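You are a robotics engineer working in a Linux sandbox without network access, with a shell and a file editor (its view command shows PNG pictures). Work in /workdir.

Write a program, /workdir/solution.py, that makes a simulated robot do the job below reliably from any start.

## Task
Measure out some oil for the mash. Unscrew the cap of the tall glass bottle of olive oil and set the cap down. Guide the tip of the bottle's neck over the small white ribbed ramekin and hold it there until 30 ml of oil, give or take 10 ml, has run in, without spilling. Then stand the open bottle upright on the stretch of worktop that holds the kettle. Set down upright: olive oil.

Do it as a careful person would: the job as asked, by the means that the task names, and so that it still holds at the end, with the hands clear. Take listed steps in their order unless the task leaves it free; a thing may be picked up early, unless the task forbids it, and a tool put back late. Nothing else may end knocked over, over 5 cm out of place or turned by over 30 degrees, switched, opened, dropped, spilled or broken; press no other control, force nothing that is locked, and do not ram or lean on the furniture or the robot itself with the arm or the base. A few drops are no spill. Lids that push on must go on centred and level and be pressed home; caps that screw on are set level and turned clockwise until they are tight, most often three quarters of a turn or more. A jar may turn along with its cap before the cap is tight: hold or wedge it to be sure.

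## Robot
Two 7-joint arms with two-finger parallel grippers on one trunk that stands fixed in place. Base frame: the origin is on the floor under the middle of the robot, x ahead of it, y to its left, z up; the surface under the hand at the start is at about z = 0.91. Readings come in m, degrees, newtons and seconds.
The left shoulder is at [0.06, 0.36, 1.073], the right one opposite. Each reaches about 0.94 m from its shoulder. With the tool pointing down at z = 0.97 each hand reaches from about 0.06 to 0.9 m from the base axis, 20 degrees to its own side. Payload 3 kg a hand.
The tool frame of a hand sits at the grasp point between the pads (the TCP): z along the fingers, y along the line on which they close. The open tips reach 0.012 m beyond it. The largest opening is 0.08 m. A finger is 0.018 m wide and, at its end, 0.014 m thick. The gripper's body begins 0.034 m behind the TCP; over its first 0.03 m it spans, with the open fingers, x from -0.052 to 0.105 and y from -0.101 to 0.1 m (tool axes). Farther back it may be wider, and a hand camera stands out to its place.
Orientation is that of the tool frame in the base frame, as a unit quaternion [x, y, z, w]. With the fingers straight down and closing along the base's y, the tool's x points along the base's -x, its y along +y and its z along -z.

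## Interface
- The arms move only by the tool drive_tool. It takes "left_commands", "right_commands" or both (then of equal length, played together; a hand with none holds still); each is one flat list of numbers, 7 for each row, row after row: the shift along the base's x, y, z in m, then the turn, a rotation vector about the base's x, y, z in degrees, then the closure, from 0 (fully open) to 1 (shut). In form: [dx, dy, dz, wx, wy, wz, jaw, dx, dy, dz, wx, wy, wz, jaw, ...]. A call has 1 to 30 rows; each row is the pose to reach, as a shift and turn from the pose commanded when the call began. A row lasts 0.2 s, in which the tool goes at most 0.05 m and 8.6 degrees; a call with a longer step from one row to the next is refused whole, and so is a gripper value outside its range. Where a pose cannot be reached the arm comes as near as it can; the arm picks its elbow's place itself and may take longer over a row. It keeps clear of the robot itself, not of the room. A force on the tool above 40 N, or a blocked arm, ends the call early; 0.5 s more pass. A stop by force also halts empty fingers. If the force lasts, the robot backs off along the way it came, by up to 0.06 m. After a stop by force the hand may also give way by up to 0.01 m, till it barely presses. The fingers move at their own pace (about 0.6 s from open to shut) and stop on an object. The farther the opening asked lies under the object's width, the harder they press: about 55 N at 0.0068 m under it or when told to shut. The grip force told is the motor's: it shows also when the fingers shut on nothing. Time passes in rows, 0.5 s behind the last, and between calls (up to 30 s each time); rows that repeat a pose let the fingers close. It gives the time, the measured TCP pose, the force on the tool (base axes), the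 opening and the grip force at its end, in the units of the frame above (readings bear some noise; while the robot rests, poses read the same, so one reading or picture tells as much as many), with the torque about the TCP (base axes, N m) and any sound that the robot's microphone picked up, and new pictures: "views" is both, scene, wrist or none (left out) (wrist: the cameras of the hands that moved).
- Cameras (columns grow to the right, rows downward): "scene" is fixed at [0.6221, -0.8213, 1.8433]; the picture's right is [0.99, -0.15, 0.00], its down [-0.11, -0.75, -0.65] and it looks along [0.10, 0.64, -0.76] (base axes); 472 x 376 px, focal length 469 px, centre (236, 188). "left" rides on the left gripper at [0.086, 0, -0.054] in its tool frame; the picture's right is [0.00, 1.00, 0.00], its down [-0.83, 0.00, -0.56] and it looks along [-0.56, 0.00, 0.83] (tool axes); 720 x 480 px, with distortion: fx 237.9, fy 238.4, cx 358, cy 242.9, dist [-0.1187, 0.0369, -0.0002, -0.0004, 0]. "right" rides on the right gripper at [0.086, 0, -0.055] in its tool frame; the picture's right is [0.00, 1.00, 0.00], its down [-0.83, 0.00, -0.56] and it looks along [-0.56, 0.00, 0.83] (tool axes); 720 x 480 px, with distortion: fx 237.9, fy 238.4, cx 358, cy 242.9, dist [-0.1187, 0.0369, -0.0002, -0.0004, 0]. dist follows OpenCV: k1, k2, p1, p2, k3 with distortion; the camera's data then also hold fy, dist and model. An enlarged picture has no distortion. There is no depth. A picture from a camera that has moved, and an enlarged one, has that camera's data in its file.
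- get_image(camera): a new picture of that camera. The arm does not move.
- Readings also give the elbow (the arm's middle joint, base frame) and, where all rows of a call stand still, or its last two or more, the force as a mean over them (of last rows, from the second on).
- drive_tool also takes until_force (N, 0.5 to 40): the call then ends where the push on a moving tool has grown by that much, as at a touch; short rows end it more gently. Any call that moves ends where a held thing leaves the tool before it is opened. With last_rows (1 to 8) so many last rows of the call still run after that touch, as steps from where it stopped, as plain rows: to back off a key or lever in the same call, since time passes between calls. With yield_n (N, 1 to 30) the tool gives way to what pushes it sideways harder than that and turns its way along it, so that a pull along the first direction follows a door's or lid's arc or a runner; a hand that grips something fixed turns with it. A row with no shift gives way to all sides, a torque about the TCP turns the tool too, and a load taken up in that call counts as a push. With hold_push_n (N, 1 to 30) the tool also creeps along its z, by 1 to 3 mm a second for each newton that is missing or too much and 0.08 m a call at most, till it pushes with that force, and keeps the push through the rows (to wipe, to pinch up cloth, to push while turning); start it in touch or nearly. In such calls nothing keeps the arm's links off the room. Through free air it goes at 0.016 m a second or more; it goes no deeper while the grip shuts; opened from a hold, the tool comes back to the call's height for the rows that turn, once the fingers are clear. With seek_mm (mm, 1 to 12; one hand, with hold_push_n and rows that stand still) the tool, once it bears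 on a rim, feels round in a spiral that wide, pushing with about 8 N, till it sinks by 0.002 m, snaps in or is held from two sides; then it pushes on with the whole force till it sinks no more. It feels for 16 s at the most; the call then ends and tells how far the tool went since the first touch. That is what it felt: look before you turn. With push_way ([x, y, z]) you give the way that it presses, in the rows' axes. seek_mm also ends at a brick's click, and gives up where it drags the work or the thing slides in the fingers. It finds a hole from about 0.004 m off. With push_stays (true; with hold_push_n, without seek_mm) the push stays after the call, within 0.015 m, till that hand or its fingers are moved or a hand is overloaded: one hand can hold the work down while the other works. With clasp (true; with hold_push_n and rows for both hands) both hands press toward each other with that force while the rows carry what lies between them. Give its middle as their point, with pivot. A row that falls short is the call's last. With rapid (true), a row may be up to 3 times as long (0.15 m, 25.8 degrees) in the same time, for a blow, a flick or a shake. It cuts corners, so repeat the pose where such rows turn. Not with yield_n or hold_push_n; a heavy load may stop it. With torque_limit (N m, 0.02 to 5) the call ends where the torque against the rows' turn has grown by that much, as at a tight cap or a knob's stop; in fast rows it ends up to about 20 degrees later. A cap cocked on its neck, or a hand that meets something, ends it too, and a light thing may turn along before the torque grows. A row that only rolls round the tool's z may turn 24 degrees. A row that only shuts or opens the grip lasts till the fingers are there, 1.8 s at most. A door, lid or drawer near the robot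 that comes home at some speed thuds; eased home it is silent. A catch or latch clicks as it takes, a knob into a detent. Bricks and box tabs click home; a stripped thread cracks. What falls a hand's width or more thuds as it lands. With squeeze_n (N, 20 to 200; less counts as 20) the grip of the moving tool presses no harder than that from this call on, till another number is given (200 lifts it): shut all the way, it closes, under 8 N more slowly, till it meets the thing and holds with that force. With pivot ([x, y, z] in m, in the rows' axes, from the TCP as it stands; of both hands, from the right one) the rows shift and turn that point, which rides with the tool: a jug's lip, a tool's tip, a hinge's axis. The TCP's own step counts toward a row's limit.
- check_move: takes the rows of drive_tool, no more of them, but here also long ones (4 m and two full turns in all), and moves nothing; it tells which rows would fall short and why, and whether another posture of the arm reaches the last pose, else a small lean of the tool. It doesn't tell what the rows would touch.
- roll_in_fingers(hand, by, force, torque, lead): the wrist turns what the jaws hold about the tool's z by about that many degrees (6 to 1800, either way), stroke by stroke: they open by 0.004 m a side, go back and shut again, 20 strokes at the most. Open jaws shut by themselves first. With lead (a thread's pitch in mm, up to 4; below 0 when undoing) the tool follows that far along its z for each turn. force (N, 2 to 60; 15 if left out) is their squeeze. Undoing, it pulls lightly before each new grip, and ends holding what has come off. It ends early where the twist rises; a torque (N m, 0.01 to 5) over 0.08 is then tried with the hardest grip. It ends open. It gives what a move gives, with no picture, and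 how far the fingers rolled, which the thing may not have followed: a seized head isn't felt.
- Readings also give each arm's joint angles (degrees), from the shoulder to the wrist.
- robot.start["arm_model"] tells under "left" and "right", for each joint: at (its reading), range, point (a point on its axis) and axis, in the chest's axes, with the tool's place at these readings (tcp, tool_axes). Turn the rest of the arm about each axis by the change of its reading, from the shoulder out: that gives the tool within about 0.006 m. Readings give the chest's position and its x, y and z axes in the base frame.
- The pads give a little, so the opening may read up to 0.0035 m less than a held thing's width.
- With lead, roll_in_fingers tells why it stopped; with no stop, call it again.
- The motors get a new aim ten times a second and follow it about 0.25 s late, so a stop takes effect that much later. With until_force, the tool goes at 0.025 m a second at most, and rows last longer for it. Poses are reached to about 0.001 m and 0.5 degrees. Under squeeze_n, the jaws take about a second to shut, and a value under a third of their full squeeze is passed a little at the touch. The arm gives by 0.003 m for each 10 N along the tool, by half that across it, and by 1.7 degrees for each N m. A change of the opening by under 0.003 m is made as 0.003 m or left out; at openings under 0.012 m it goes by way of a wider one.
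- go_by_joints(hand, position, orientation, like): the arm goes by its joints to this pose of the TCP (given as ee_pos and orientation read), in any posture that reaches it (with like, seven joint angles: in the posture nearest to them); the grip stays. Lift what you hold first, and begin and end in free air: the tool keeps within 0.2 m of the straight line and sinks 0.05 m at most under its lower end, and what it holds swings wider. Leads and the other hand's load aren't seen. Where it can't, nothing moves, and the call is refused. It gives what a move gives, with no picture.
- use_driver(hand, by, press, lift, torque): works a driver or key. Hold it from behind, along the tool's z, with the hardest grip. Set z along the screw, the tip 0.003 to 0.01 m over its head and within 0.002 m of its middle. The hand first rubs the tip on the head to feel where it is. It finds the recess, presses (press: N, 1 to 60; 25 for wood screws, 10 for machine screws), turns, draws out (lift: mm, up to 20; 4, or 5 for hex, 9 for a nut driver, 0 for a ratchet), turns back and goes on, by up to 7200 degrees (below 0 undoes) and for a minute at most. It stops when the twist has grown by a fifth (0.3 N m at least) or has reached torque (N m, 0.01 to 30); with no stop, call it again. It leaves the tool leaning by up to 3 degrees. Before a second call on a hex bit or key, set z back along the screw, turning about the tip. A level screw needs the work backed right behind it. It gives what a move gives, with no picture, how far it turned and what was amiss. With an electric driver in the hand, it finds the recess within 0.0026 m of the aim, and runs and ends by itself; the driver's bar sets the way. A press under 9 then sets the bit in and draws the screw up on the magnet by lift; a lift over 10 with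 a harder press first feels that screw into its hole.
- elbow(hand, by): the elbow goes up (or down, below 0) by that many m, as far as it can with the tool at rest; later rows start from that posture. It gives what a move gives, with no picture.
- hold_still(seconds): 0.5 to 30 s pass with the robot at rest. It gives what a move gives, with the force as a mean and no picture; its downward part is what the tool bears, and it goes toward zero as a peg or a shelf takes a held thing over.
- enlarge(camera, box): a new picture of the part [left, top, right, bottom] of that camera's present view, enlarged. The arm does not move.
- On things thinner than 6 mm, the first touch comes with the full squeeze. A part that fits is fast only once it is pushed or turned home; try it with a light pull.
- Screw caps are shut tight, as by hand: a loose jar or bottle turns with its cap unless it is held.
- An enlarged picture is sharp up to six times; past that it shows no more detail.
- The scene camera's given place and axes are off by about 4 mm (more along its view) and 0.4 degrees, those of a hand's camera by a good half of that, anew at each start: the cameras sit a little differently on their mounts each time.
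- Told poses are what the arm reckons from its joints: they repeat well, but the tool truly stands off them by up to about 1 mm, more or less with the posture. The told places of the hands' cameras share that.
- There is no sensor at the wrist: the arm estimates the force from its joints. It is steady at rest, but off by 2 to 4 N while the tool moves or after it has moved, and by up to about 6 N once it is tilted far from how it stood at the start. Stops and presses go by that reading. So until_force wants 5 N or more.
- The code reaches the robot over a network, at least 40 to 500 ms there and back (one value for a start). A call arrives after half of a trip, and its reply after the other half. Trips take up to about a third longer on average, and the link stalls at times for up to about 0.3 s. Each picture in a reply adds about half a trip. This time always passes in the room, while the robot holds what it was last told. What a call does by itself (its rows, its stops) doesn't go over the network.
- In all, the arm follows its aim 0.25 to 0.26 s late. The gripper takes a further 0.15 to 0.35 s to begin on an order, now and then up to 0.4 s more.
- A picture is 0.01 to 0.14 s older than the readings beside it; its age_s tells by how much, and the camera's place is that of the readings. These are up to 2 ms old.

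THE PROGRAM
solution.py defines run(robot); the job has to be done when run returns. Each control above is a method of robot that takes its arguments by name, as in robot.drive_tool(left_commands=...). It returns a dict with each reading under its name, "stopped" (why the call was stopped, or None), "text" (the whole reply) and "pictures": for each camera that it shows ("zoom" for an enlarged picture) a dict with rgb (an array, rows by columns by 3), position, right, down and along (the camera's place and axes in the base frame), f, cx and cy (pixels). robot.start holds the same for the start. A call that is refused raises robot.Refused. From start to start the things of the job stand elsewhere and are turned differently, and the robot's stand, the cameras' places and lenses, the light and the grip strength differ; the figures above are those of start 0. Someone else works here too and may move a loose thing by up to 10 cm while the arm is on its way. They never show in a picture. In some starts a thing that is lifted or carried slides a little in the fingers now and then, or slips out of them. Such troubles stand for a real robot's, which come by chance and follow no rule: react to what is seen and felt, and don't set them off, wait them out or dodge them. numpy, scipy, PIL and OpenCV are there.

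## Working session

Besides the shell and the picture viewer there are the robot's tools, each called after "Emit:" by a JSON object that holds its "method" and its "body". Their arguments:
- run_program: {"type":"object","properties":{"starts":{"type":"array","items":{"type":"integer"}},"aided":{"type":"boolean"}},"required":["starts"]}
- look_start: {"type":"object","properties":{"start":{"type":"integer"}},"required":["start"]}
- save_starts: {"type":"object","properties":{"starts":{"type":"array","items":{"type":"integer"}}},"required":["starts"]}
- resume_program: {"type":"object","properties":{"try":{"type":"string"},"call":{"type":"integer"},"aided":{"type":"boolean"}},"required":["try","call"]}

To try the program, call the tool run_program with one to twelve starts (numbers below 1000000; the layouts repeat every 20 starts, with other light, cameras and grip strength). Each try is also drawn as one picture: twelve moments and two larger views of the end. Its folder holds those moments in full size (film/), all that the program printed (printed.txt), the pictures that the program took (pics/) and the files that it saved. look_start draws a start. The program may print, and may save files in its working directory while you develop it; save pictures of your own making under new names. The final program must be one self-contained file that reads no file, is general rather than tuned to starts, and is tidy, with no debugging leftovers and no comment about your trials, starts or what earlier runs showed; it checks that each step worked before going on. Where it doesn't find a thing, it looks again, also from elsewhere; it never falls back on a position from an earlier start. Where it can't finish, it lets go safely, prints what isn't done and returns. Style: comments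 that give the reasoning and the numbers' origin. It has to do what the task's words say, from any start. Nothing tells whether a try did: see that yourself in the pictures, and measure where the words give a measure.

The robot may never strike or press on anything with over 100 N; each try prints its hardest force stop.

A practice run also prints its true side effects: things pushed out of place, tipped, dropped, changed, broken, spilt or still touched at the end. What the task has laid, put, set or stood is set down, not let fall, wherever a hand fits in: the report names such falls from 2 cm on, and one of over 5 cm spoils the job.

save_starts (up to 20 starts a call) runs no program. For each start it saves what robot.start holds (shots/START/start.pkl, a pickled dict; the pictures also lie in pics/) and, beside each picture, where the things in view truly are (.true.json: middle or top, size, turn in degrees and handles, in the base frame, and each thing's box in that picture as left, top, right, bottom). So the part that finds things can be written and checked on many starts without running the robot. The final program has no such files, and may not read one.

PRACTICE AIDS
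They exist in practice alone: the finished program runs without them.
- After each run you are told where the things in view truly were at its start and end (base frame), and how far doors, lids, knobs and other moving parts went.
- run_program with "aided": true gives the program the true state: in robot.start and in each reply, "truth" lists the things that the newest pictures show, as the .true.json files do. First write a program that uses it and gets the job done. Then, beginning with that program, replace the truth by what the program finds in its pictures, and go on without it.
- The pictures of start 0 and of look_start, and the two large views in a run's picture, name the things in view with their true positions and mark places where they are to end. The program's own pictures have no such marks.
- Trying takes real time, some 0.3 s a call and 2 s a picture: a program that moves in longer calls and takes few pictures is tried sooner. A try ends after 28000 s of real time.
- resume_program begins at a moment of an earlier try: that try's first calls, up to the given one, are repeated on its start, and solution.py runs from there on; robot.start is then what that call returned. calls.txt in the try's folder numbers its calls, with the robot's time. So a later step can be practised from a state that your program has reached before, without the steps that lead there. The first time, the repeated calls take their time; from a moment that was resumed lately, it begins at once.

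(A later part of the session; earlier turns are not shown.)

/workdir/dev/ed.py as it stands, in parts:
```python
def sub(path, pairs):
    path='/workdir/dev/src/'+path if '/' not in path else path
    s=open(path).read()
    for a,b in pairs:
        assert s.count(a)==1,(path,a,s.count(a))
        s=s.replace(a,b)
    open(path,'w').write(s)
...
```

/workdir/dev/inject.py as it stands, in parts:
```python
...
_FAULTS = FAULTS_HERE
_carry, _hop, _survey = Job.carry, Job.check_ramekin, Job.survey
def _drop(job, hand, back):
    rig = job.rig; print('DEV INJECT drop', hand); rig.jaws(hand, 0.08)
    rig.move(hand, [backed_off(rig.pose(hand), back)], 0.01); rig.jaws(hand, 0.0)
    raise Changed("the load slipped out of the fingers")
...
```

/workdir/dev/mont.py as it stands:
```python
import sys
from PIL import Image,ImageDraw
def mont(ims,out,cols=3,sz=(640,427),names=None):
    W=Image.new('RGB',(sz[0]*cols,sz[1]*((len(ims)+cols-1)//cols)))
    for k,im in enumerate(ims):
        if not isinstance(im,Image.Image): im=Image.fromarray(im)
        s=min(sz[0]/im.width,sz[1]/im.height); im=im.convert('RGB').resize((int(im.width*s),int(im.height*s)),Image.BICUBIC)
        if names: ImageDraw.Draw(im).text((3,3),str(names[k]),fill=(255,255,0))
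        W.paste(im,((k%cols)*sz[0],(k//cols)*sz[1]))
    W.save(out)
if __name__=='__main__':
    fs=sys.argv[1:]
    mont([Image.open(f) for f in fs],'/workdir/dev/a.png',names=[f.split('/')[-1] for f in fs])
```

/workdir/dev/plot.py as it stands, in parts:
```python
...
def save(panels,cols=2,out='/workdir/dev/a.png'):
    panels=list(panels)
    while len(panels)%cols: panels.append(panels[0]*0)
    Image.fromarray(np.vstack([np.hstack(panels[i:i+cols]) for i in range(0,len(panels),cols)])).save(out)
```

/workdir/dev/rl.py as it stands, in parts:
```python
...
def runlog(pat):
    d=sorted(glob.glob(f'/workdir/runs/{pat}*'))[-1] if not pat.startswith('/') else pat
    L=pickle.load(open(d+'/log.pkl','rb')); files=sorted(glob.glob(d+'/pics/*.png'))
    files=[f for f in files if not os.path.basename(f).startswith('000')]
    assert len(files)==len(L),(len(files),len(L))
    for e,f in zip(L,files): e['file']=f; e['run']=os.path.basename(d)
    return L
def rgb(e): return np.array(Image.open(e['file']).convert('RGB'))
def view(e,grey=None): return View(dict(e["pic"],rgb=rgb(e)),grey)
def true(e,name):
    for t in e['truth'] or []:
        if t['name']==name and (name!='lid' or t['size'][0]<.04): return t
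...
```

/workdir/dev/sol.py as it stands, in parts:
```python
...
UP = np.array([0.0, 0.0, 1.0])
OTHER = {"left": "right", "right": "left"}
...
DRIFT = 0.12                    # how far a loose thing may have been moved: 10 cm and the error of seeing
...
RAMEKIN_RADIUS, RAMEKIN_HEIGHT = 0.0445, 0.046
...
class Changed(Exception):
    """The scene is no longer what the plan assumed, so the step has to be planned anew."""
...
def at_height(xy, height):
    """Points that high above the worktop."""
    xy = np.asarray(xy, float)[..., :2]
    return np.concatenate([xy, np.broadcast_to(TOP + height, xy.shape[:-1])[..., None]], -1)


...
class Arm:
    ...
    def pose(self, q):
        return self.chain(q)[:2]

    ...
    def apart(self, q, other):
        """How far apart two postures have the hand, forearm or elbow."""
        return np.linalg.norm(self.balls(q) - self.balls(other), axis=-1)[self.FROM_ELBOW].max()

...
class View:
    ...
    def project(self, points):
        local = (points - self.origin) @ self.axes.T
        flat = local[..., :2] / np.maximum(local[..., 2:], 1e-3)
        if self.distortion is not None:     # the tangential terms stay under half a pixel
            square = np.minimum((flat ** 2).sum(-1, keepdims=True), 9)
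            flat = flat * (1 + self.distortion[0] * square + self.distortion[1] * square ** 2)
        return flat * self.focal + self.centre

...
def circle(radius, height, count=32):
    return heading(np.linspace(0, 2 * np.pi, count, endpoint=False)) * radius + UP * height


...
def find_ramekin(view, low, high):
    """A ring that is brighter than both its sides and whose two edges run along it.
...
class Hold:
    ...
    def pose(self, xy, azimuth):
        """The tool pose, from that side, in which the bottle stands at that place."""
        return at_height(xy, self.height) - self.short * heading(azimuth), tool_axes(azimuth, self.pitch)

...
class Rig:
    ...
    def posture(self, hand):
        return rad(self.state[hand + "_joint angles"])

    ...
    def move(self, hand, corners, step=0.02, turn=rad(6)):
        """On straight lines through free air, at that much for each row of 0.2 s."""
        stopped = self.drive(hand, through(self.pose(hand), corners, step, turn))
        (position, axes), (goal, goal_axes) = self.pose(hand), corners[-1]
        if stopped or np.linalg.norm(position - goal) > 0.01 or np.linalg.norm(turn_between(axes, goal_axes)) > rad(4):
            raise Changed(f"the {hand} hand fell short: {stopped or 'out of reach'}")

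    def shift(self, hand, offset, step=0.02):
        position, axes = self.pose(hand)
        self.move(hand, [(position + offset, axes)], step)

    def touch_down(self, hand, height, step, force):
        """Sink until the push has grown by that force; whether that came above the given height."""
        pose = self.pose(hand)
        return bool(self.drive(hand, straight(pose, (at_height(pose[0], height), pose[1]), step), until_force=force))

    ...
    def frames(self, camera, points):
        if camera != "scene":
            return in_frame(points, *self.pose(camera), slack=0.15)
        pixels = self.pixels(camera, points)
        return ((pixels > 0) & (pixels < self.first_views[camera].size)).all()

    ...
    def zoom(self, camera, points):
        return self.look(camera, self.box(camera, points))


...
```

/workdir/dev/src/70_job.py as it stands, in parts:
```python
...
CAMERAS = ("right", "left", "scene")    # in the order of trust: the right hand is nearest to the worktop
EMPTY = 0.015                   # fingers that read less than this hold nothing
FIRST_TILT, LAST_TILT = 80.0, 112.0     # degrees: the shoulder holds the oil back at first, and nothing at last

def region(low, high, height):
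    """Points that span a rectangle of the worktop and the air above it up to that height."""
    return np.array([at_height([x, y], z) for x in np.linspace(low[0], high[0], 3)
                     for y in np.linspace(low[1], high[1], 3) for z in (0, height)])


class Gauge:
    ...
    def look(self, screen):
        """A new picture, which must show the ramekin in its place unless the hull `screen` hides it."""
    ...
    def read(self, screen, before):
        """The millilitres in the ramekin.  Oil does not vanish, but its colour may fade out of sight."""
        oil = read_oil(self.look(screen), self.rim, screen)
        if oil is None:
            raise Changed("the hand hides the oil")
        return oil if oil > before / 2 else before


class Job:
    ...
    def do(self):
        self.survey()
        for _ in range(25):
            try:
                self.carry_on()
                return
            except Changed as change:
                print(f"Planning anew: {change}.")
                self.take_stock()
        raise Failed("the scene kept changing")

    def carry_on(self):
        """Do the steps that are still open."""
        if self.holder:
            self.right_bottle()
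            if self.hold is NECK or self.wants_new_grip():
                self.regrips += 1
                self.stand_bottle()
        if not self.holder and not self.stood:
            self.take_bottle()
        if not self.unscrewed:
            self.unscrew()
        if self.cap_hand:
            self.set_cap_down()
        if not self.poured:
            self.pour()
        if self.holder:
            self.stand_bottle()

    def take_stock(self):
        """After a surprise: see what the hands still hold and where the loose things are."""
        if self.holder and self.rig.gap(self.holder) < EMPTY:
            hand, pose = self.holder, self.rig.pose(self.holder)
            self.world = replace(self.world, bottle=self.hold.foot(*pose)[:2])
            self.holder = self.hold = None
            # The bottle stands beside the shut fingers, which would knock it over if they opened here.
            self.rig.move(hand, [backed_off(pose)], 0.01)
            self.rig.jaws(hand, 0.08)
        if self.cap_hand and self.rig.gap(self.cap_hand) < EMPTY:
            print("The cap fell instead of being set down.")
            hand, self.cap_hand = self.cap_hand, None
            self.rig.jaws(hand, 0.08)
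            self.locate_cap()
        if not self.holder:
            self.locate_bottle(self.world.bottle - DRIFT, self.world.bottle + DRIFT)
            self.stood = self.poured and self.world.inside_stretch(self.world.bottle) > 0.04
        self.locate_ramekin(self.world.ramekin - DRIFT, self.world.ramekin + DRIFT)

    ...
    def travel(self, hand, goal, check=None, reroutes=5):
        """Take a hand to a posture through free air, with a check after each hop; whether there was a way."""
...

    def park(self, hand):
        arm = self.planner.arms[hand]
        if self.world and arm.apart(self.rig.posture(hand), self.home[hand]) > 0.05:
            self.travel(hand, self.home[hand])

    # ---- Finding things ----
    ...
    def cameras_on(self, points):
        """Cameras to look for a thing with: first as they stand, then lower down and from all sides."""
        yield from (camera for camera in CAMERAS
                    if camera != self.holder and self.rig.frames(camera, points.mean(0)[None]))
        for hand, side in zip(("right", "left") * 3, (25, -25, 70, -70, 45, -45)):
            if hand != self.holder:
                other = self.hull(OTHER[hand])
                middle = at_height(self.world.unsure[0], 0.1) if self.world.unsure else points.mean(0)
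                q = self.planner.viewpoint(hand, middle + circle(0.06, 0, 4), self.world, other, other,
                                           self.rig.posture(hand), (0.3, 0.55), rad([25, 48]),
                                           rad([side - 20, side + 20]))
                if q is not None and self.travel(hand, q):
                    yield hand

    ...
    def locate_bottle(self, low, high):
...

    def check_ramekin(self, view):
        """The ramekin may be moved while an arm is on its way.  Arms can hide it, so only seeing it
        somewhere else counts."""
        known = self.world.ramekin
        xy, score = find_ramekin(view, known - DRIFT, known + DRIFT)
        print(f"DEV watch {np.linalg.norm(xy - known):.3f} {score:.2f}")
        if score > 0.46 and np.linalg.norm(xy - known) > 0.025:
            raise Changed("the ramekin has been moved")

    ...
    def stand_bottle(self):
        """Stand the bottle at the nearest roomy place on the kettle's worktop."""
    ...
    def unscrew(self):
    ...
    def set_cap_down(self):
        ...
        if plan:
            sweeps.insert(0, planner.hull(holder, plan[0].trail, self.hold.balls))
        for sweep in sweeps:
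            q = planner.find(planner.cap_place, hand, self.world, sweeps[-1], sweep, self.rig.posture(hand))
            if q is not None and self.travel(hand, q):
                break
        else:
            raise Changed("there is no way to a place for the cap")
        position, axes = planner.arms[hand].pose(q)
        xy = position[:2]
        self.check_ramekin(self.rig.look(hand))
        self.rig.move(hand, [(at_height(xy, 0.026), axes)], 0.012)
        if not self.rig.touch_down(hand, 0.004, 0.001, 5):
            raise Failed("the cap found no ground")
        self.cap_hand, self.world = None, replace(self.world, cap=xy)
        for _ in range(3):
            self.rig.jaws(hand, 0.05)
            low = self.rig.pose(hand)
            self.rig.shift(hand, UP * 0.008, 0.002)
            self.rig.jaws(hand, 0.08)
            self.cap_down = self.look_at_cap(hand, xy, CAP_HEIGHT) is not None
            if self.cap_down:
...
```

```bash
cd /workdir; cat dev/src/50_plan.py
```

```text
# =================================================================================================
# Planning.  Many candidates are drawn, played through on the model, and the roomiest is taken.
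# =================================================================================================

@dataclass(frozen=True)
class Hold:
    """How the bottle sits in a hand."""
    height: float       # of the TCP on the bottle
    short: float        # how far the TCP stays short of its axis
    pitch: float        # how far below level the fingers point when it is upright
    width: float        # of the glass between the pads

    def pose(self, xy, azimuth):
        """The tool pose, from that side, in which the bottle stands at that place."""
        return at_height(xy, self.height) - self.short * heading(azimuth), tool_axes(azimuth, self.pitch)

    def point(self, height):
        """The point of the bottle's axis at that height, in the tool frame."""
        along, cos, sin = height - self.height, np.cos(self.pitch), np.sin(self.pitch)
        return np.array([along * cos + self.short * sin, 0, self.short * cos - along * sin])

    def foot(self, position, axes):
        return position + axes @ self.point(0)

    @property
    def balls(self):
        # The lowest ball reaches below the foot, which allows for a slide in the fingers.
        body = [(h, 0.038) for h in (0.005, 0.04, 0.075, 0.11, 0.14, 0.17, 0.2)]
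        return np.array([(*self.point(h), r) for h, r in body + [(0.245, 0.018), (0.275, 0.018)]])


# By the flats at the centre of mass, where the weight twists the pads least.  The flats bulge a little,
# so the pads have to be near their middle; 7 mm stay between the glass and the palm.
BODY = Hold(0.12, 0.004, 0.0, 2 * BOTTLE_HALF)
# By the round neck, which can be reached from any side and above the low things around the bottle.
NECK = Hold(0.253, 0.0, 0.0, 0.027)
HELD_CAP = np.array([(0, 0, 0.002, 0.018)])
DOWNWARD = tool_axes(0.0, np.pi / 2, np.pi)
# Ways to carry: (lift, bend to the side).  The last one clears the ramekin's rim and is a last resort.
DETOURS = [(CARRY_LIFT, bend) for bend in (0, 0.07, -0.07, 0.14, -0.14)] + [(0.1, 0)]
FRONT_STRIP = 0.15       # of the worktop: further back the wall cupboard leaves no room to turn the cap
SWEEP = rad([10, 20, 30, 40, 50, 60, 70, 80, 90, 97, 104])      # tilts that a pour passes through


def backed_off(pose, distance=BACK_OFF):
    position, axes = pose
    return position - distance * axes[..., 2], axes


def carry_corners(start, goal, height, bend):
    """Up to the TCP's carrying height, to the goal by way of a point to the side, and no further."""
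    first, last = at_height(start[0], height), at_height(goal[0], height)
    side = np.cross(UP, last - first)
    side /= np.linalg.norm(side, axis=-1, keepdims=True) + 1e-9
    half_turned = Rotation.from_rotvec(turn_between(start[1], goal[1]) / 2).as_matrix() @ start[1]
    return [(first, start[1]), ((first + last) / 2 + bend * side, half_turned), (last, goal[1])]


def through(start, corners, step=0.03, turn=rad(8)):
    return [pose for a, b in zip([start] + corners, corners) for pose in straight(a, b, step, turn)]


def stream_offset(hold, azimuth, roll):
    """From the TCP to where the oil lands (x, y) at that roll of the wrist, or at 60 degrees at least."""
    axes = tool_axes(azimuth, 0, np.sign(roll) * np.maximum(np.abs(roll), rad(60)))
    return (axes @ hold.point(BOTTLE_HEIGHT + STREAM_THROW))[..., :2]


def pour_pose(ramekin, hold, azimuth, roll):
    """The tool pose at a roll of the wrist.

    Up to 60 degrees, where no oil runs yet, the bottle turns on the spot.  From there on the mouth
    stays over the ramekin.  The hand sinks as the foot of the bottle swings up.
    """
    height = np.interp(np.abs(roll), rad([40, 80]), [hold.height + CARRY_LIFT, POUR_HEIGHT])
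    return at_height(ramekin - stream_offset(hold, azimuth, roll), height), tool_axes(azimuth, 0, roll)


def in_frame(points, position, axes, slack=0.0):
    """Whether the camera of a hand at each pose has all the points in the free part of its picture."""
    local = ((points - position[..., None, :]) @ axes - CAMERA_PLACE) @ CAMERA_AXES.T
    right, down = np.moveaxis(local[..., :2] / np.maximum(local[..., 2:], 1e-6), -1, 0)
    return ((np.abs(right) < 0.9 + 3 * slack) & (down > -0.85 - slack) & (down < 0.22 + slack)).all(-1)


def in_sight(points, cameras, world, screen):
    """Whether neither the kitchen nor the hull `screen` lies between each camera and the points."""
    lines = points + np.linspace(0.2, 0.85, 8)[:, None, None] * (cameras[:, None, None] - points)
    lines = lines.reshape(len(cameras), 8 * len(points), 3)
    thin = np.zeros(lines.shape[1])
    kitchen = replace(world, bottle=None, unsure=None)
    return (kitchen.gap(lines, thin) > 0) & (gap_between(lines, thin, *screen) > 0)


@dataclass
class Pour:
    """How the bottle gets from a grip to the ramekin, and the arm's postures on that way."""
    hold: Hold
    azimuth: float
    side: int
    detour: tuple
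    trail: np.ndarray
    worth: float


@dataclass
class Move:
    """How a hand grips the bottle (its posture), and where it then stands it."""
    hand: str
    grip: np.ndarray
    place: np.ndarray = None
    azimuth: float = None
    detour: tuple = None


class Planner:
    def __init__(self, start):
        self.arms = {hand: Arm(start, hand) for hand in OTHER}
        self.random = np.random.default_rng(0)
        self.enough = ENOUGH_ROOM

    def find(self, search, *arguments, least=0.005):
        """What a search finds.  It draws at random, so it gets several tries, the last ones with less room."""
        for self.enough in [room for room in (ENOUGH_ROOM,) * 3 + (0.011, 0.008, 0.005, 0.0) if room >= least]:
            found = search(*arguments)
            if found is not None:
                break
        self.enough = ENOUGH_ROOM
        return found

    # ---- Judging postures ----

    def hull(self, hand, q, held=None):
        """Centres and radii of all balls of an arm and its load over one or many postures."""
        arm, q = self.arms[hand], np.atleast_2d(q)
        balls, radii = arm.balls(q), arm.RADII
        if held is not None:
            balls = np.concatenate([balls, place(held, *arm.pose(q))], 1)
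            radii = np.concatenate([radii, held[:, 3]])
        balls, radii = balls.reshape(-1, 3), np.tile(radii, len(q))
        keep = np.unique(np.round(np.column_stack([balls / 0.02, radii * 1000])), axis=0, return_index=True)[1]
        return balls[keep], radii[keep]

    def room(self, hand, q, world, held=None, other=None):
        """The least gap in a posture: to the kitchen, to the arm itself, to the other arm's hull and
        to the joints' ends, where 14 degrees count as 20 mm."""
        arm = self.arms[hand]
        balls, radii = arm.balls(q), arm.RADII
        gaps = [world.gap(balls, radii), (arm.room_in_joints(q) - rad(6)) * 0.02 / rad(8),
                gap_between(balls[..., arm.HAND, :], radii[arm.HAND],
                            balls[..., arm.FAR_FROM_HAND, :], radii[arm.FAR_FROM_HAND])]
        if held is not None:
            load = place(held, *arm.pose(q))
            gaps += [world.gap(load, held[:, 3], worktop=False),
                     gap_between(load, held[:, 3], balls[..., arm.BEHIND_HAND, :], radii[arm.BEHIND_HAND])]
            balls, radii = np.concatenate([balls, load], -2), np.concatenate([radii, held[:, 3]])
        if other is not None:
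            # The controller keeps its own distance between the arms and would bend the way to do so.
            gaps.append(gap_between(balls, radii, *other) - 0.012)
        return np.minimum.reduce(gaps)

    def play(self, hand, q, poses, world, held=None, other=None):
        """Postures along straight tool motion and the least room on it (below zero if it fails)."""
        trail, good = self.arms[hand].follow(q, poses)
        return trail, np.where(good, self.room(hand, trail, world, held, other).min(0), -1)

    def postures(self, hand, pose, near):
        """One posture for each pose, from seeds scattered around `near`, and which are true ones."""
        arm, count = self.arms[hand], len(pose[0])
        scatter = self.random.uniform(0.2, 1.6, (count, 1)) * self.random.normal(size=(count, 7))
        return arm.solve(*pose, np.clip(near + scatter, arm.low, arm.high))

    def worth(self, room, effort=0.0):
        """Room counts up to 30 mm; beyond that the smaller motion (in radians) decides."""
        return np.where(room >= self.enough, np.minimum(room, 0.03) - 0.002 * effort, -np.inf)

    @staticmethod
    def best_few(q, worth, count):
        """Indices of the best postures, leaving out those that are almost the same."""
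        chosen = []
        for i in np.argsort(-worth):
            if np.isfinite(worth[i]) and len(chosen) < count and all(
                    np.abs(q[i] - q[j]).max() > rad(20) for j in chosen):
                chosen.append(i)
        return np.array(chosen, int)

    # ---- Gripping and carrying the bottle ----

    def grips(self, hand, hold, xy, azimuth, world, near):
        """Postures that grip a bottle at these places from these sides, and the room on the way in."""
        pose = hold.pose(xy, azimuth)
        q, reached = self.postures(hand, pose, near)
        way_out = [pose] + straight(pose, backed_off(pose))
        room = np.minimum(self.room(hand, q, world, hold.balls), self.play(hand, q, way_out, world)[1])
        return q, np.where(reached, room, -1)

    def carries(self, hand, q, hold, goal, then, world):
        """The best of the DETOURS for each posture and goal, with the poses `then` played behind it.

        Gives the worth, the detour's index and the last posture.
        """
        start = self.arms[hand].pose(q)
        best, choice, last = np.full(len(q), -np.inf), np.zeros(len(q), int), q.copy()
        for index, (lift, bend) in enumerate(DETOURS):
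            corners = carry_corners(start, goal, hold.height + lift, bend)
            trail, room = self.play(hand, q, through(start, corners + then), world, hold.balls)
            length = sum(np.linalg.norm(b[0] - a[0], axis=-1) for a, b in zip(corners, corners[1:]))
            length = length + 0.1 * np.linalg.norm(turn_between(start[1], goal[1]), axis=-1)
            worth = self.worth(room, 10 * length + 100 * (lift - CARRY_LIFT))
            # Better to have the worktop under the bottle, in case it slips or has to be stood.
            worth -= 0.06 * sum(np.clip(0.06 - world.inside_stretch(p[:, :2]), 0, 0.08) for p, _ in corners[1:])
            better = worth > best
            best[better], choice[better], last[better] = worth[better], index, trail[-1, better]
        return best, choice, last

    def pours(self, hand, q, hold, world, count):
        """So many of the best Pours from each of some postures that grip the body, with that posture's index."""
        azimuth, side = (a.ravel() for a in np.meshgrid(rad(np.arange(0, 360, 12)), (-1, 1)))
        sweep = [pour_pose(world.ramekin, hold, azimuth, side * tilt) for tilt in (1e-6, *SWEEP)]
        hand_room = np.min([np.minimum(world.gap(place(HAND_BALLS, *pose), HAND_BALLS[:, 3]),
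                                       world.gap(place(hold.balls, *pose), hold.balls[:, 3], worktop=False))
                            for pose in sweep], 0)
        facing = self.arms[hand].pose(q)[1][:, :, 2] @ heading(azimuth).T
        grip, option = np.nonzero((hand_room >= self.enough) & (facing > np.cos(rad(110))))
        if not len(grip):
            return
        sweep = [(position[option], axes[option]) for position, axes in sweep]
        worth, detour, last = self.carries(hand, q[grip], hold, sweep[0], sweep, world)
        for i in np.unique(grip):
            for k in self.best_few(last, np.where(grip == i, worth, -np.inf), count):
                start, (lift, bend) = self.arms[hand].pose(q[i]), DETOURS[detour[k]]
                turning = [(position[k], axes[k]) for position, axes in sweep]
                way = through(start, carry_corners(start, turning[0], hold.height + lift, bend) + turning)
                yield i, Pour(hold, azimuth[option[k]], side[option[k]], (lift, bend),
                              self.arms[hand].follow(q[i], [start] + way)[0], worth[k])

    def set_downs(self, hand, q, hold, xy, azimuth, world):
        """For postures that hold the bottle: the worth of standing it at these places, gripped from
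        these sides, and of letting go there, and the index of the detour to take."""
        goal = hold.pose(xy, azimuth)
        worth, detour, last = self.carries(hand, q, hold, goal, [goal], world)
        way_out = self.play(hand, last, straight(goal, backed_off(goal)), world)[1]
        return np.where(way_out >= self.enough, worth, -np.inf), detour

    def stand(self, hand, q, hold, world):
        """A Move that stands the held bottle at a roomy place nearby, best right where it is, or None."""
        position, axes = self.arms[hand].pose(q)
        here = hold.foot(position, axes)[:2]
        xy = self.free_places(world, 2000, 0.06)
        xy = xy[np.argsort(np.linalg.norm(xy - here, axis=1))[(np.linspace(0, 0.99, 300) ** 3 * len(xy)).astype(int)]]
        if min(world.inside_stretch(here), world.distance(at_height(here, 0.01), worktop=False)) > 0.05:
            xy[0] = here
        azimuth = np.arctan2(axes[1, 2], axes[0, 2]) + self.random.normal(0, 3 * np.linalg.norm(xy - here, axis=1))
        worth, detour = self.set_downs(hand, np.tile(q, (len(xy), 1)), hold, xy, azimuth, world)
        if (xy[0] == here).all() and np.isfinite(worth[0]):
            return Move(hand, q, here, azimuth[0])
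        best = worth.argmax()
        return Move(hand, q, xy[best], azimuth[best], DETOURS[detour[best]]) if np.isfinite(worth[best]) else None

    def free_places(self, world, count, radius, depth=0.36):
        """Random places on the kettle's worktop with that much free around them, also to its edges."""
        xy = world.corner + self.random.uniform(radius, [depth, STRETCH[1] - radius], (20 * count, 2))
        return xy[world.distance(at_height(xy, 0.01), worktop=False) > radius][:count]

    # ---- The helping hand ----

    def unscrewing(self, hand, xy, world, other, near):
        """A posture with the fingers down around the cap and room for the wrist's strokes, or None.

        roll_in_fingers strokes through most of the range of joint 7; the posture has its middle.
        """
        arm, count = self.arms[hand], 40
        pose = np.tile(at_height(xy, CAP_GRIP_HEIGHT), (count, 1)), np.tile(DOWNWARD, (count, 1, 1))
        q, reached = self.postures(hand, pose, near)
        q[:, 6] = (arm.low[6] + arm.high[6]) / 2
        low = arm.pose(q)
        raised, good = arm.follow(q, straight(low, backed_off(low, 0.045)))
        strokes = np.array([q, raised[-1]])[:, None] + np.outer(rad(np.arange(-140, 141, 35)), np.eye(7)[6])[:, None]
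        room = self.room(hand, strokes, world, None, other).min((0, 1))
        worth = self.worth(np.where(reached & good, room, -1), np.abs(q - near)[:, :6].sum(1))
        return q[worth.argmax()] if np.isfinite(worth.max()) else None

    def roomy_for_hand(self, pose, world, other):
        """Which poses leave the hand itself room: a cheap test before the arm's postures are sought."""
        balls, radii = place(HAND_BALLS, *pose), HAND_BALLS[:, 3]
        return np.minimum(world.gap(balls, radii), gap_between(balls, radii, *other) - 0.012) > self.enough

    def cap_place(self, hand, world, other, sweep, near):
        """A posture above a free place for the cap, out of the way that the pour sweeps, or None."""
        xy = self.free_places(world, 4000, 0.035)
        axes = tool_axes(self.random.uniform(-np.pi, np.pi, len(xy)), np.pi / 2, np.pi)
        # As near to the worktop as the model lets the finger tips come.
        low = at_height(xy, 0.025)
        aside = gap_between(at_height(xy, 0.01)[:, None], np.array([CAP_RADIUS]), *sweep)
        keep = np.nonzero((aside > 0.02) & self.roomy_for_hand((low, axes), world, other))[0]
        # Half of the trials go to the places nearest to this arm's side, which the other does not screen.
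        own_side = np.argsort(xy[keep, 1] * (1 if hand == "right" else -1))
        keep = np.union1d(keep[:200], keep[own_side[:200]])
        if not len(keep):
            return None
        pose = at_height(xy[keep], 0.07), axes[keep]
        q, reached = self.postures(hand, pose, near)
        room = self.play(hand, q, [pose] + straight(pose, (low[keep], pose[1])), world, None, other)[1]
        worth = self.worth(np.where(reached, room, -1), np.abs(q - near).sum(1) / 2)
        worth += 0.2 * np.minimum(aside[keep], 0.06) + 0.2 * np.minimum(world.inside_stretch(xy[keep]), 0.07)
        return q[worth.argmax()] if np.isfinite(worth.max()) else None

    def viewpoint(self, hand, points, world, other, screen, near, distances, elevations, sides=(-np.pi, np.pi)):
        """A posture from which the hand's camera sees the points, or None.

        The camera looks at their middle from within the ranges of distance, elevation and azimuth,
        with nothing of the kitchen or of the hull `screen` in between.
        """
        count, middle, draw = 4000, points.mean(0), self.random.uniform
        sight = tool_axes(draw(*sides, count), draw(*elevations, count), draw(-np.pi, np.pi, count))
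        camera = middle - sight[..., 2] * draw(*distances, (count, 1))
        # The points go in the upper middle of the picture: fingers and palm fill its lower third.
        off_centre = Rotation.from_rotvec(draw([-0.5, -0.5, 0], [0.05, 0.5, 0], (count, 3))).as_matrix()
        axes = sight @ off_centre @ CAMERA_AXES
        position = camera - axes @ CAMERA_PLACE
        keep = in_frame(points, position, axes) & (axes[:, 2, 2] < -0.15)
        keep[keep] = self.roomy_for_hand((position[keep], axes[keep]), world, other)
        keep[keep] = in_sight(points, camera[keep], world, screen)
        keep = np.nonzero(keep)[0][:500]
        if not len(keep):
            return None
        q, reached = self.postures(hand, (position[keep], axes[keep]), near)
        room = self.room(hand, q, world, None, other) - 0.006      # the other arm will move close by
        worth = self.worth(np.where(reached, room, -1), np.abs(q - near).sum(1))
        return q[worth.argmax()] if np.isfinite(worth.max()) else None

    def watching(self, holder, pour, world, near):
        """A posture for the other hand that sees into the ramekin before and during the pour, or None."""
        bottle_axis = self.arms[holder].pose(pour.trail)[1][:, :, 0]
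        moments = np.abs(bottle_axis[:, 2]) < np.cos(rad(72))
        moments[0] = True
        rim = at_height(world.ramekin, 0) + circle(RAMEKIN_RADIUS, RAMEKIN_HEIGHT + 0.005, 8)
        # From ahead of the mouth or from its side, so that the neck does not cover the oil; steeply
        # enough to see the foot of the far wall over the near rim, and no steeper, which shortens it.
        facing = np.arctan2(-bottle_axis[-1, 1], -bottle_axis[-1, 0])
        return self.viewpoint(OTHER[holder], rim, world, self.hull(holder, pour.trail, pour.hold.balls),
                              self.hull(holder, pour.trail[moments], pour.hold.balls[:-1]), near, (0.2, 0.4),
                              rad([42, 56]), facing + rad([-115, 115]))

    # ---- The job as a whole.  `now` holds both arms' postures. ----

    def watched_pour(self, holder, hold, world, now):
        """A Pour from the present grip and the other hand's posture for watching it, or None."""
        for _, pour in self.pours(holder, now[holder][None], hold, world, 4):
            post = self.watching(holder, pour, world, now[OTHER[holder]])
            if post is not None:
                return pour, post
        return None

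    def grip_for_job(self, world, now, capped):
        """A Move to grip the bottle's body where it stands such that all later steps are possible."""
        free, options = replace(world, bottle=None), []
        azimuth = world.yaw + np.repeat(np.arange(4), 80) * np.pi / 2
        for hand in OTHER:
            q, room = self.grips(hand, BODY, np.tile(world.bottle, (len(azimuth), 1)), azimuth, free, now[hand])
            worth = self.worth(room, np.abs(q - now[hand]).sum(1) / 2)
            few = self.best_few(q, worth, 5)
            if len(few) and (not capped or self.unscrewing(OTHER[hand], world.bottle, free, None, now[OTHER[hand]])
                             is not None):
                options += [(worth[few[i]] + pour.worth, hand, q[few[i]], pour)
                            for i, pour in self.pours(hand, q[few], BODY, free, 1)]
        for _, hand, grip, pour in sorted(options, key=lambda option: -option[0]):
            helper, holding = OTHER[hand], self.hull(hand, grip)
            if capped and (self.unscrewing(helper, world.bottle, free, holding, now[helper]) is None
                           or self.cap_place(helper, world, holding, self.hull(hand, pour.trail, BODY.balls),
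                                             now[helper]) is None):
                continue
            if self.watching(hand, pour, free, now[helper]) is not None:
                return Move(hand, grip)
        return None

    def move_by_neck(self, world, now, capped):
        """A Move by the neck to a place where grip_for_job succeeds, or None."""
        free, count, moves = replace(world, bottle=None), 300, []
        for hand in OTHER:
            azimuth = self.random.uniform(-np.pi, np.pi, 600)
            q, room = self.grips(hand, NECK, np.tile(world.bottle, (600, 1)), azimuth, free, now[hand])
            few = self.best_few(q, self.worth(room, np.abs(q - now[hand]).sum(1)), 8)
            xy = self.free_places(free, count, 0.065, FRONT_STRIP)
            if not len(few) or not len(xy):
                continue
            pick = self.random.choice(few, len(xy))
            turn = self.random.uniform(-1, 1, len(xy)) * rad(50)
            worth, detour = self.set_downs(hand, q[pick], NECK, xy, azimuth[pick] + turn, free)
            # The room that a hand has at the new place, from the best of the four sides.
            sides = (world.yaw + turn)[:, None] + np.arange(4) * np.pi / 2
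            pose = BODY.pose(xy[:, None], sides)
            room = np.minimum(*(free.gap(place(HAND_BALLS, *p), HAND_BALLS[:, 3]) for p in (pose, backed_off(pose))))
            worth += np.minimum(np.where(np.cos(sides) > -0.2, room, -1).max(1), 0.04)
            moves += [(worth[i], Move(hand, q[pick[i]], xy[i], azimuth[pick[i]] + turn[i], DETOURS[detour[i]]),
                       world.yaw + turn[i]) for i in np.nonzero(np.isfinite(worth))[0]]
        tried = []
        for _, move, yaw in sorted(moves, key=lambda option: -option[0]):
            if len(tried) < 12 and all(np.linalg.norm(move.place - xy) > 0.04 or abs(wrap(yaw - other, np.pi / 2)) > 0.3
                                       for xy, other in tried):
                tried.append((move.place, yaw))
                if self.grip_for_job(replace(world, bottle=move.place, yaw=yaw), now, capped):
                    return move
        return None

    # ---- Free moves ----

    def route(self, hand, start, goal, world, held, other):
        """Postures that lead from start to goal on straight lines in joint space, or None.

        Two trees of random postures grow from the ends until a clear line joins them.
        """
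        arm = self.arms[hand]
        ends = np.array([start, goal])
        end_room = self.room(hand, ends, world, held, other)

        def clear(a, b, margin):
            count = 2 + int(np.abs(b - a).max() / rad(3.5))
            good = np.ones(len(a), bool)
            for share in np.array_split(self.random.permutation(np.linspace(0, 1, count)), 1 + count // 8):
                q = a[good] + share[:, None, None] * (b - a)[good]
                # Near its ends the way cannot be roomier than they are.
                apart = np.linalg.norm(q[..., None, :] - ends, axis=-1)
                needed = np.minimum(margin, (end_room - 0.003 + 0.025 * apart).min(-1))
                room = self.room(hand, q, world, held, other)
                good[good] = (room >= np.minimum(needed, (arm.room_in_joints(q) - rad(7)) * 0.02 / rad(8))).all(0)
                good &= np.minimum(arm.room_in_joints(a), arm.room_in_joints(b)) > -rad(9)
                if not good.any():
                    break
            return good

        if clear(ends[:1], ends[1:], 0.04)[0]:
            return [goal]
        trees = [[[start]], [[goal]]]       # each node as the list of postures that leads to it
        for margin in [0.04] * 3 + [0.03] * 3 + [0.02] * 6:
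            for tree, far in zip(trees, ends[::-1]):
                parents = [tree[int(u ** 2 * len(tree))] for u in self.random.random(120)]
                a = np.array([way[-1] for way in parents])
                b = (a + self.random.uniform(0, 0.6, (120, 1)) * (far - a)
                     + self.random.uniform(0.1, 0.7, (120, 1)) * self.random.normal(size=a.shape))
                b = np.clip(b, arm.low + rad(20), arm.high - rad(20))
                tree += [way + [q] for way, q, good in zip(parents, b, clear(a, b, margin)) if good]
            ways = [trees[0][i] + trees[1][j][::-1] for i, j in set(zip(
                *(self.random.integers(len(tree), size=1500) for tree in trees)))]
            ways.sort(key=lambda way: np.linalg.norm(np.diff(way, axis=0), axis=1).sum() + 0.3 * len(way))
            for way in ways[:150]:
                lines = np.array(way)
                if clear(lines[:-1], lines[1:], margin).all():
                    return way[1:]
        return None
```

```bash
cd /workdir; cat dev/rl.py; grep -n "def find_ramekin" -A42 dev/src/40_vision.py; cat dev/inject.py
```

```text
import pickle,glob,sys,os; sys.path.insert(0,'/workdir/dev')
import numpy as np
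from PIL import Image
from mont import mont
from sol import *
np.set_printoptions(suppress=True,precision=4,linewidth=200)
def runlog(pat):
    d=sorted(glob.glob(f'/workdir/runs/{pat}*'))[-1] if not pat.startswith('/') else pat
    L=pickle.load(open(d+'/log.pkl','rb')); files=sorted(glob.glob(d+'/pics/*.png'))
    files=[f for f in files if not os.path.basename(f).startswith('000')]
    assert len(files)==len(L),(len(files),len(L))
    for e,f in zip(L,files): e['file']=f; e['run']=os.path.basename(d)
    return L
def rgb(e): return np.array(Image.open(e['file']).convert('RGB'))
def view(e,grey=None): return View(dict(e["pic"],rgb=rgb(e)),grey)
def true(e,name):
    for t in e['truth'] or []:
        if t['name']==name and (name!='lid' or t['size'][0]<.04): return t
def show(es,cols=3,sz=(480,320),out='/workdir/dev/a.png'):
    mont([rgb(e) for e in es],out,cols,sz,['%s #%d %s'%(e['run'],e['n'],e['who'][-1]) for e in es])
118:def find_ramekin(view, low, high):
119-    """A ring that is brighter than both its sides and whose two edges run along it.
120-
121-    In the shade of an arm little of the brightness is left, but the edges keep their direction.
122-    """
123-    light = view.blurred(view.light, at_height((low + high) / 2, RAMEKIN_HEIGHT), 0.001)
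124-    outward = circle(1, 0, 48)
125-    along = np.cross(UP, outward)
126-
127-    def score(places):
128-        ring = at_height(places, RAMEKIN_HEIGHT - RIM_BEAD)[:, None] + (RAMEKIN_RADIUS - RIM_BEAD) * outward
129-        across, crest, total = unit(np.cross(along, ring - view.origin)), view.sample(light, ring), 0
130-        for side in (across, -across):
131-            edge = ring + RIM_BEAD * side
132-            steep, flat = ((view.sample(light, edge + 0.0015 * way) - view.sample(light, edge - 0.0015 * way)) ** 2
133-                           for way in (side, along))
134-            total += contrast((steep - flat) / (steep + flat + 0.015 ** 2), 1)      # 0.015 is the grain
135-            total += contrast(crest - view.sample(light, ring + 0.005 * side), 0.12)
136-        return total / 4
137-    return best_place(score, low, high, 0.003)
138-
139-
140-def find_tumbler(views, low, high):
141-    """The rim of the clear glass is a thin ring that is darker than both its sides."""
142-    places, outward = grid(low, high, 0.002), circle(1, 0, 48)
143-    columns = len(np.unique(places[:, 0]))
144-
145-    def scores(view):
146-        light = view.blurred(view.light, at_height((low + high) / 2, TUMBLER_HEIGHT), 0.0008)
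147-
148-        def score(part):
149-            ring = at_height(part, TUMBLER_HEIGHT)[:, None] + TUMBLER_RADIUS * outward
150-            across = 0.003 * unit(np.cross(np.cross(UP, outward), ring - view.origin))
151-            sides = np.minimum(view.sample(light, ring + across), view.sample(light, ring - across))
152-            return contrast(sides - view.sample(light, ring), 0.05)
153-        # Each camera is off in its own way by more than the rim is wide, so each gets 4 mm of play.
154-        return maximum_filter(in_parts(score, places).reshape(-1, columns), 5).ravel()
155-
156-    total = np.mean([scores(view) for view in views], 0)
157-    return np.median(places[total > total.max() - 0.02], 0), total.max()
158-
159-
160-def goldness(view):

# ======== development fault injection ========
_FAULTS = FAULTS_HERE
_carry, _hop, _survey = Job.carry, Job.check_ramekin, Job.survey
def _drop(job, hand, back):
    rig = job.rig; print('DEV INJECT drop', hand); rig.jaws(hand, 0.08)
    rig.move(hand, [backed_off(rig.pose(hand), back)], 0.01); rig.jaws(hand, 0.0)
    raise Changed("the load slipped out of the fingers")
def _carry2(self, goal, detour, gauge=None):
    key = 'neck' if self.hold is NECK else 'body'
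    if key in _FAULTS:
        _FAULTS.remove(key); self.rig.shift(self.holder, UP * detour[0], 0.012); _drop(self, self.holder, 0.05)
    return _carry(self, goal, detour, gauge)
def _hop2(self, view):
    if 'cap' in _FAULTS and self.cap_hand:
        _FAULTS.remove('cap'); _drop(self, self.cap_hand, 0.005)
    return _hop(self, view)
def _survey2(self):
    _survey(self)
    if 'ramekin' in _FAULTS:
        r = np.random.default_rng(1)
        while 1:
            xy = self.world.ramekin + heading(r.uniform(0, 6.3))[:2] * 0.09
            if replace(self.world, ramekin=None).distance(at_height(xy, 0.02), False) > 0.06 and self.world.inside_stretch(xy) > 0.06: break
        print('DEV INJECT ramekin', xy); self.world = replace(self.world, ramekin=xy)
Job.carry, Job.check_ramekin, Job.survey = _carry2, _hop2, _survey2
```

```bash
cd /workdir; cat > dev/t56.py <<'E'
from rl import *
import cv2
L=runlog('032_start56')
e=[e for e in L if e['n']==96][0]
v=view(e); r=[true(x,'ramekin') for x in L if true(x,'ramekin')]
print([t['name'] for t in L[0]['truth']], r[0] if r else None)
known=np.array([0.606,-0.108])
xy,s=find_ramekin(v,known-DRIFT,known+DRIFT); print(xy,s, find_ramekin(v,known-0.01,known+0.01))
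im=rgb(e).copy()
for c,col in((xy,(255,0,0)),(known,(0,255,0))):
    for p in v.project(at_height(c,RAMEKIN_HEIGHT)+circle(RAMEKIN_RADIUS,0,24)): cv2.circle(im,(int(p[0]),int(p[1])),2,col,-1)
Image.fromarray(im).save('/workdir/dev/a.png')
E
cd dev && python3 t56.py; grep -h "DEV watch" ../runs/03[012]*/log.txt | awk '{ if ($3>0.025) print $4 }' | sort -n | tail -12 | tr '\n' ' '
```

```text
['olive oil bottle', 'ramekin', 'right kitchen unit worktop', 'lid'] {'name': 'ramekin', 'centre': [0.61, -0.106, 0.933], 'size': [0.09, 0.088, 0.046], 'yaw': -113.0, 'tilt': 0, 'foot_top_z': [0.91, 0.956]}
[ 0.5415 -0.0495] 0.47054785 (array([ 0.6013, -0.103 ]), np.float32(0.51754296))
0.33 0.34 0.34 0.35 0.35 0.36 0.36 0.40 0.42 0.45 0.46 0.47 
```

View /workdir/dev/a.png

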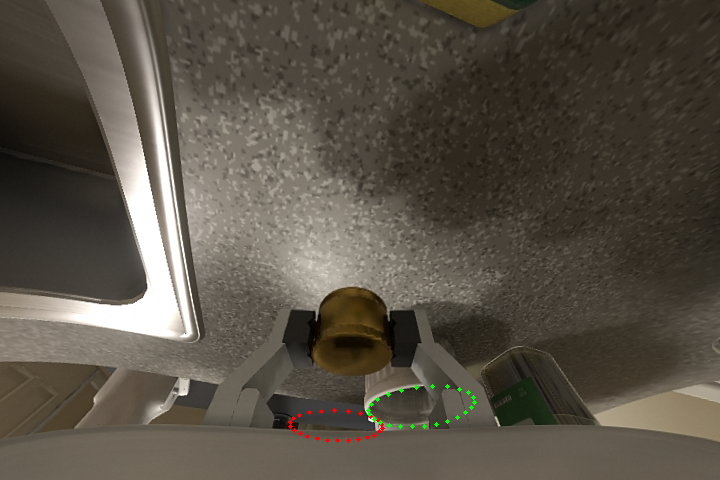

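```bash
cd /workdir; cp -r dev/src dev/src_ctx7; cat dev/ed.py; grep -l "left the tool" runs/*/log.txt | head; grep -h "Planning anew\|Giving up\|While clearing" runs/02[3-9]*/log.txt runs/03*/log.txt | cut -c1-90 | sort | uniq -c | sort -rn | head -20
```

```text
def sub(path, pairs):
    path='/workdir/dev/src/'+path if '/' not in path else path
    s=open(path).read()
    for a,b in pairs:
        assert s.count(a)==1,(path,a,s.count(a))
        s=s.replace(a,b)
    open(path,'w').write(s)
def between(path,a,b,new):
    path='/workdir/dev/src/'+path if '/' not in path else path
    s=open(path).read(); assert s.count(a)==1,(a,s.count(a))
    i=s.index(a); j=s.index(b,i) if b else len(s)
    open(path,'w').write(s[:i]+new+s[j:])
     52 Planning anew: the bottle is no longer where it stood.
     29 Planning anew: the bottle now stands where there is room to work.
     13 Planning anew: the left arm's way was refused: it found no way there; nothing moved.
     10 Planning anew: the load slipped out of the fingers.
      7 Planning anew: the bottle slid in the fingers.
      5 Planning anew: the ramekin has been moved.
      3 Planning anew: the oil cannot be poured and watched from this grip.
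      2 Planning anew: the right arm left its way: another posture.
      2 Planning anew: the ramekin is no longer where it stood.
      2 Planning anew: the left arm left its way: another posture.
      2 Giving up: there are 0 ml in the ramekin.
      2 Giving up: the scene kept changing.
      1 While clearing away: the left arm's way was refused: it found no way there; nothing moved.
      1 Planning anew: the right hand fell short: stopped in row 4 (right hand): the force on the 
      1 Planning anew: the left hand fell short: out of reach.
      1 Planning anew: the bottle is not in front of the hand.
      1 Giving up: there are 6 ml in the ramekin.
      1 Giving up: the ramekin was not found.
      1 Giving up: the bottle was not found standing on the worktop.
```

```bash
cd /workdir; for f in $(grep -l "slipped out\|left the" runs/*/printed.txt runs/*/log.txt 2>/dev/null); do grep -q INJECT $f || echo $f; done; grep -h "STOP" runs/0[123]*/log.txt | sed 's/.*STOP //' | sed 's/[0-9.]\+/N/g' | cut -c1-110 | sort | uniq -c | sort -rn | head -12
```

```text
runs/005_start5/printed.txt
runs/031_start30/printed.txt
runs/031_start33/printed.txt
runs/031_start34/printed.txt
runs/031_start36/printed.txt
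     77 stopped in row N (left hand): the force on the tool changed by as much as was asked; the commanded pose now li
     69 stopped in row N (right hand): the force on the tool changed by as much as was asked; the commanded pose now l
     55 it has come off its thread and is still held TEXT fingers rolled: -N | strokes: N
      1 stopped in row N (right hand): the force on the tool passed its limit at N N (the readings are from after the 
```

```bash
cd /workdir/dev; cat > e1.py <<'E'
from ed import *
sub('70_job.py',[
("FIRST_TILT, LAST_TILT = 80.0, 112.0 ","FIRST_TILT, LAST_TILT = 80.0, 104.0 "),
('''        for _ in range(25):
            try:
                self.carry_on()
                return
            except Changed as change:
                print(f"Planning anew: {change}.")
                self.take_stock()
''','''        for attempt in range(25):
            try:
                if attempt:
                    self.take_stock()
                return self.carry_on()
            except Changed as change:
                print(f"Planning anew: {change}.")
'''),
('''        """Do the steps that are still open."""
        if self.holder:
''','''        """Do the steps that are still open."""
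        if self.cap_hand:           # before all else: the steps below count on that hand being free
            self.set_cap_down()
        if self.holder:
'''),
('''            self.unscrew()
        if self.cap_hand:
            self.set_cap_down()
''','''            self.unscrew()
            self.set_cap_down()
'''),
('''            self.locate_bottle(self.world.bottle - DRIFT, self.world.bottle + DRIFT)
''','''            last_seen = self.world.unsure[0] if self.world.unsure else self.world.bottle
            self.locate_bottle(last_seen - DRIFT, last_seen + DRIFT)
'''),
('''    def park(self, hand):
        arm = self.planner.arms[hand]
        if self.world and arm.apart(self.rig.posture(hand), self.home[hand]) > 0.05:
            self.travel(hand, self.home[hand])
''','''    def park(self, hand):
        """Take a hand back to where it overlooks the worktop; whether it has moved."""
        away = self.world and self.planner.arms[hand].apart(self.rig.posture(hand), self.home[hand]) > 0.05
        return away and self.travel(hand, self.home[hand])
'''),
('''with: first as they stand, then lower down and from all sides."""
        yield from (camera for camera in CAMERAS
                    if camera != self.holder and self.rig.frames(camera, points.mean(0)[None]))
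''','''with: as they stand, then from above, then lower down from all sides."""
        yield from (camera for camera in CAMERAS
                    if camera != self.holder and self.rig.frames(camera, points.mean(0)[None]))
        yield from (hand for hand in CAMERAS[:2] if hand != self.holder and self.park(hand))
'''),
('''        position, axes = planner.arms[hand].pose(q)
        xy = position[:2]
        self.check_ramekin(self.rig.look(hand))
        self.rig.move(hand, [(at_height(xy, 0.026), axes)], 0.012)
        if not self.rig.touch_down(hand, 0.004, 0.001, 5):
''','''        xy = self.rig.pose(hand)[0][:2]
        # The hand hides what is under it, so it feels its way down to 11 mm above the cap's landing.
        if self.rig.touch_down(hand, 0.026, 0.004, 8):
            self.rig.shift(hand, UP * 0.05, 0.01)
            raise Changed("something stands where the cap was to go")
        if not self.rig.touch_down(hand, 0.004, 0.001, 5):
'''),
('''    def check_ramekin(self, view):
        """The ramekin may be moved while an arm is on its way.  Arms can hide it, so only seeing it
        somewhere else counts."""
        known = self.world.ramekin
''','''    def check_ramekin(self, camera):
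        """The ramekin may be moved while an arm is on its way.  Arms can hide it, so only seeing it
        somewhere else counts."""
        known = self.world.ramekin
        view = self.rig.zoom(camera, region(known - DRIFT - 0.05, known + DRIFT + 0.05, RAMEKIN_HEIGHT))
'''),
('''                xy = self.world.ramekin
                self.check_ramekin(self.rig.zoom(OTHER[hand], region(xy - 0.17, xy + 0.17, RAMEKIN_HEIGHT)))
''','''                self.check_ramekin(OTHER[hand])
'''),
])
s=open('inject.py').read()
s=s.replace("_carry, _hop, _survey = Job.carry, Job.check_ramekin, Job.survey","_carry, _touch, _survey = Job.carry, Rig.touch_down, Job.survey")
a=s.index("def _hop2"); b=s.index("def _survey2")
s=s[:a]+'''_JOB = []
def _touch2(self, hand, *a):
    job = _JOB[0]
    if 'cap' in _FAULTS and job.cap_hand == hand:
        _FAULTS.remove('cap'); _drop(job, hand, 0.005)
    if 'lost' in _FAULTS and job.cap_hand == hand:
        _FAULTS.remove('lost'); print('DEV INJECT lost'); job.stand_bottle(); raise Changed('injected')
    return _touch(self, hand, *a)
'''+s[b:]
s=s.replace("    _survey(self)\n","    _survey(self); _JOB.append(self)\n").replace("Job.carry, Job.check_ramekin, Job.survey = _carry2, _hop2, _survey2","Job.carry, Rig.touch_down, Job.survey = _carry2, _touch2, _survey2")
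open('inject.py','w').write(s)
E
python3 e1.py; cd ..; sh dev/build.sh inject lost; python3 -c "import solution"; cat dev/build.sh; cat dev/sum.py
```

```text
#!/bin/sh
# dev build: sources + logging shim -> solution.py ; "final" leaves the shim and DEV lines out; "inject a,b" adds faults
cd /workdir; cat dev/src/*.py > dev/sol.py
if [ "$1" = final ]; then grep -v DEV dev/sol.py > solution.py; else cat dev/sol.py dev/shim.py > solution.py; fi
if [ "$1" = inject ]; then sed "s/FAULTS_HERE/'$2'.split(',')/" dev/inject.py >> solution.py; fi
python3 -c "import ast;ast.parse(open('/workdir/solution.py').read())"
import sys,re,glob,numpy as np
def nums(s): return [float(x) for x in re.findall(r'-?\d+\.?\d*(?:e-?\d+)?',s)]
for d in sorted(sum((glob.glob('/workdir/runs/%s*'%p) for p in sys.argv[1:]),[]),key=lambda d:(d.split('/')[-1][:3],int(d.split('start')[-1]))):
    try: L=open(d+'/log.txt').read().split('\n')
    except OSError: continue
    out=[]; holds=[]; oil=[]; n=''; true={}; conf=[]; tilt=None; cpu=0; dq=0; tum=None
    for l in L:
        if l.startswith('#'):
            n=l.split()[0]
            m=re.search(r'cpu ([\d.]+)',l); cpu=max(cpu,float(m[1])) if m else cpu
            if 'REFUSED' in l: out.append('\n  '+l[:200])
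            elif ' STOP ' in l and 'come off' not in l and 'touch_down' not in l: out.append('\n  '+l[:110]+l[l.index(' STOP'):][:150])
            elif 'out of reach' in l or 'thud' in l: out.append('\n  '+l[:60]+l[l.index(' TEXT'):][:150])
        elif l.startswith('      TRUE'):
            name=l.split('TRUE ')[1].split(' (')[0]; v=np.array(nums(l[l.index('('):]))
            if name in('ramekin','tumbler') and name in true and np.abs(v-true[name])[:3].max()>.0015: out.append('\n  %s MOVED %s %s->%s '%(n,name,true[name],v))
            true[name]=v
        elif l.startswith('DEV hold'): holds.append(nums(l))
        elif l.startswith('DEV t '):
            v=nums(l)
            if v[3]>=1: oil.append(('|%.1f° '%v[1] if v[1]!=tilt else '')+'%.0f'%v[3]); tilt=v[1]
        elif l.startswith('DEV oil'): oil.append('=%.1f'%nums(l)[0]); tilt=None
        elif l.startswith('DEV confirm'): conf.append(nums(l)[-1])
        elif l.startswith('DEV bottle'): out.append('bot:%s:%.2f'%(l.split()[2][0],nums(l)[-1]))
        elif l.startswith('DEV ramekin'): out.append('ram:%s:%.2f'%(l.split()[2][0],nums(l)[-1]))
        elif l.startswith(('DEV centre','DEV stood')): v=nums(l); out.append('%s:%.0fmm:%.2f'%('c',1e3*np.hypot(*v[2:4]),v[-1]))
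        elif l.startswith('DEV bias'): v=nums(l); out.append('bias:%.0f,%.0f:%.2f'%(v[0]*1e3,v[1]*1e3,v[2]))
        elif l.startswith('DEV look_at_cap'): out.append('cap:%.2f'%nums(l)[2])
        elif l.startswith('DEV watch'): v=nums(l); out.append('w:%.0f:%.2f'%(v[0]*1e3,v[1]))
        elif l.startswith('DEV tumbler'): v=nums(l); tum=np.array(v[:2]); out.append('tum:%s:%.2f'%(l.split()[2][0],v[-1]))
        elif l.startswith('DEV cap'): pass
        elif l.startswith('DEV gauge look'): out.append(l[4:])
        elif l.startswith('DEV gauge'): v=nums(l); out.append('gauge:%.2f/%.2f'%(v[3],v[4]))
        elif l.startswith('DEV'): out.append('<'+l[4:120]+'>')
        elif l.strip(): out.append('\n  %s %s'%(n,l[:200].replace('Planning anew','ANEW')))
    if 'tumbler' in true and tum is not None: out.insert(0,'tumerr %.0f'%(1e3*np.linalg.norm(tum-true['tumbler'][:2])))
    print('==',d.split('/')[-1],'cpu',cpu,'conf',min(conf or [0]),' '.join(out))
    if holds: H=np.array(holds); print('  hold h %.3f..%.3f pitch %.0f..%.0f score>=%.2f'%(H[:,0].min(),H[:,0].max(),H[:,2].min(),H[:,2].max(),H[:,3].min()),' oil',' '.join(oil))
```

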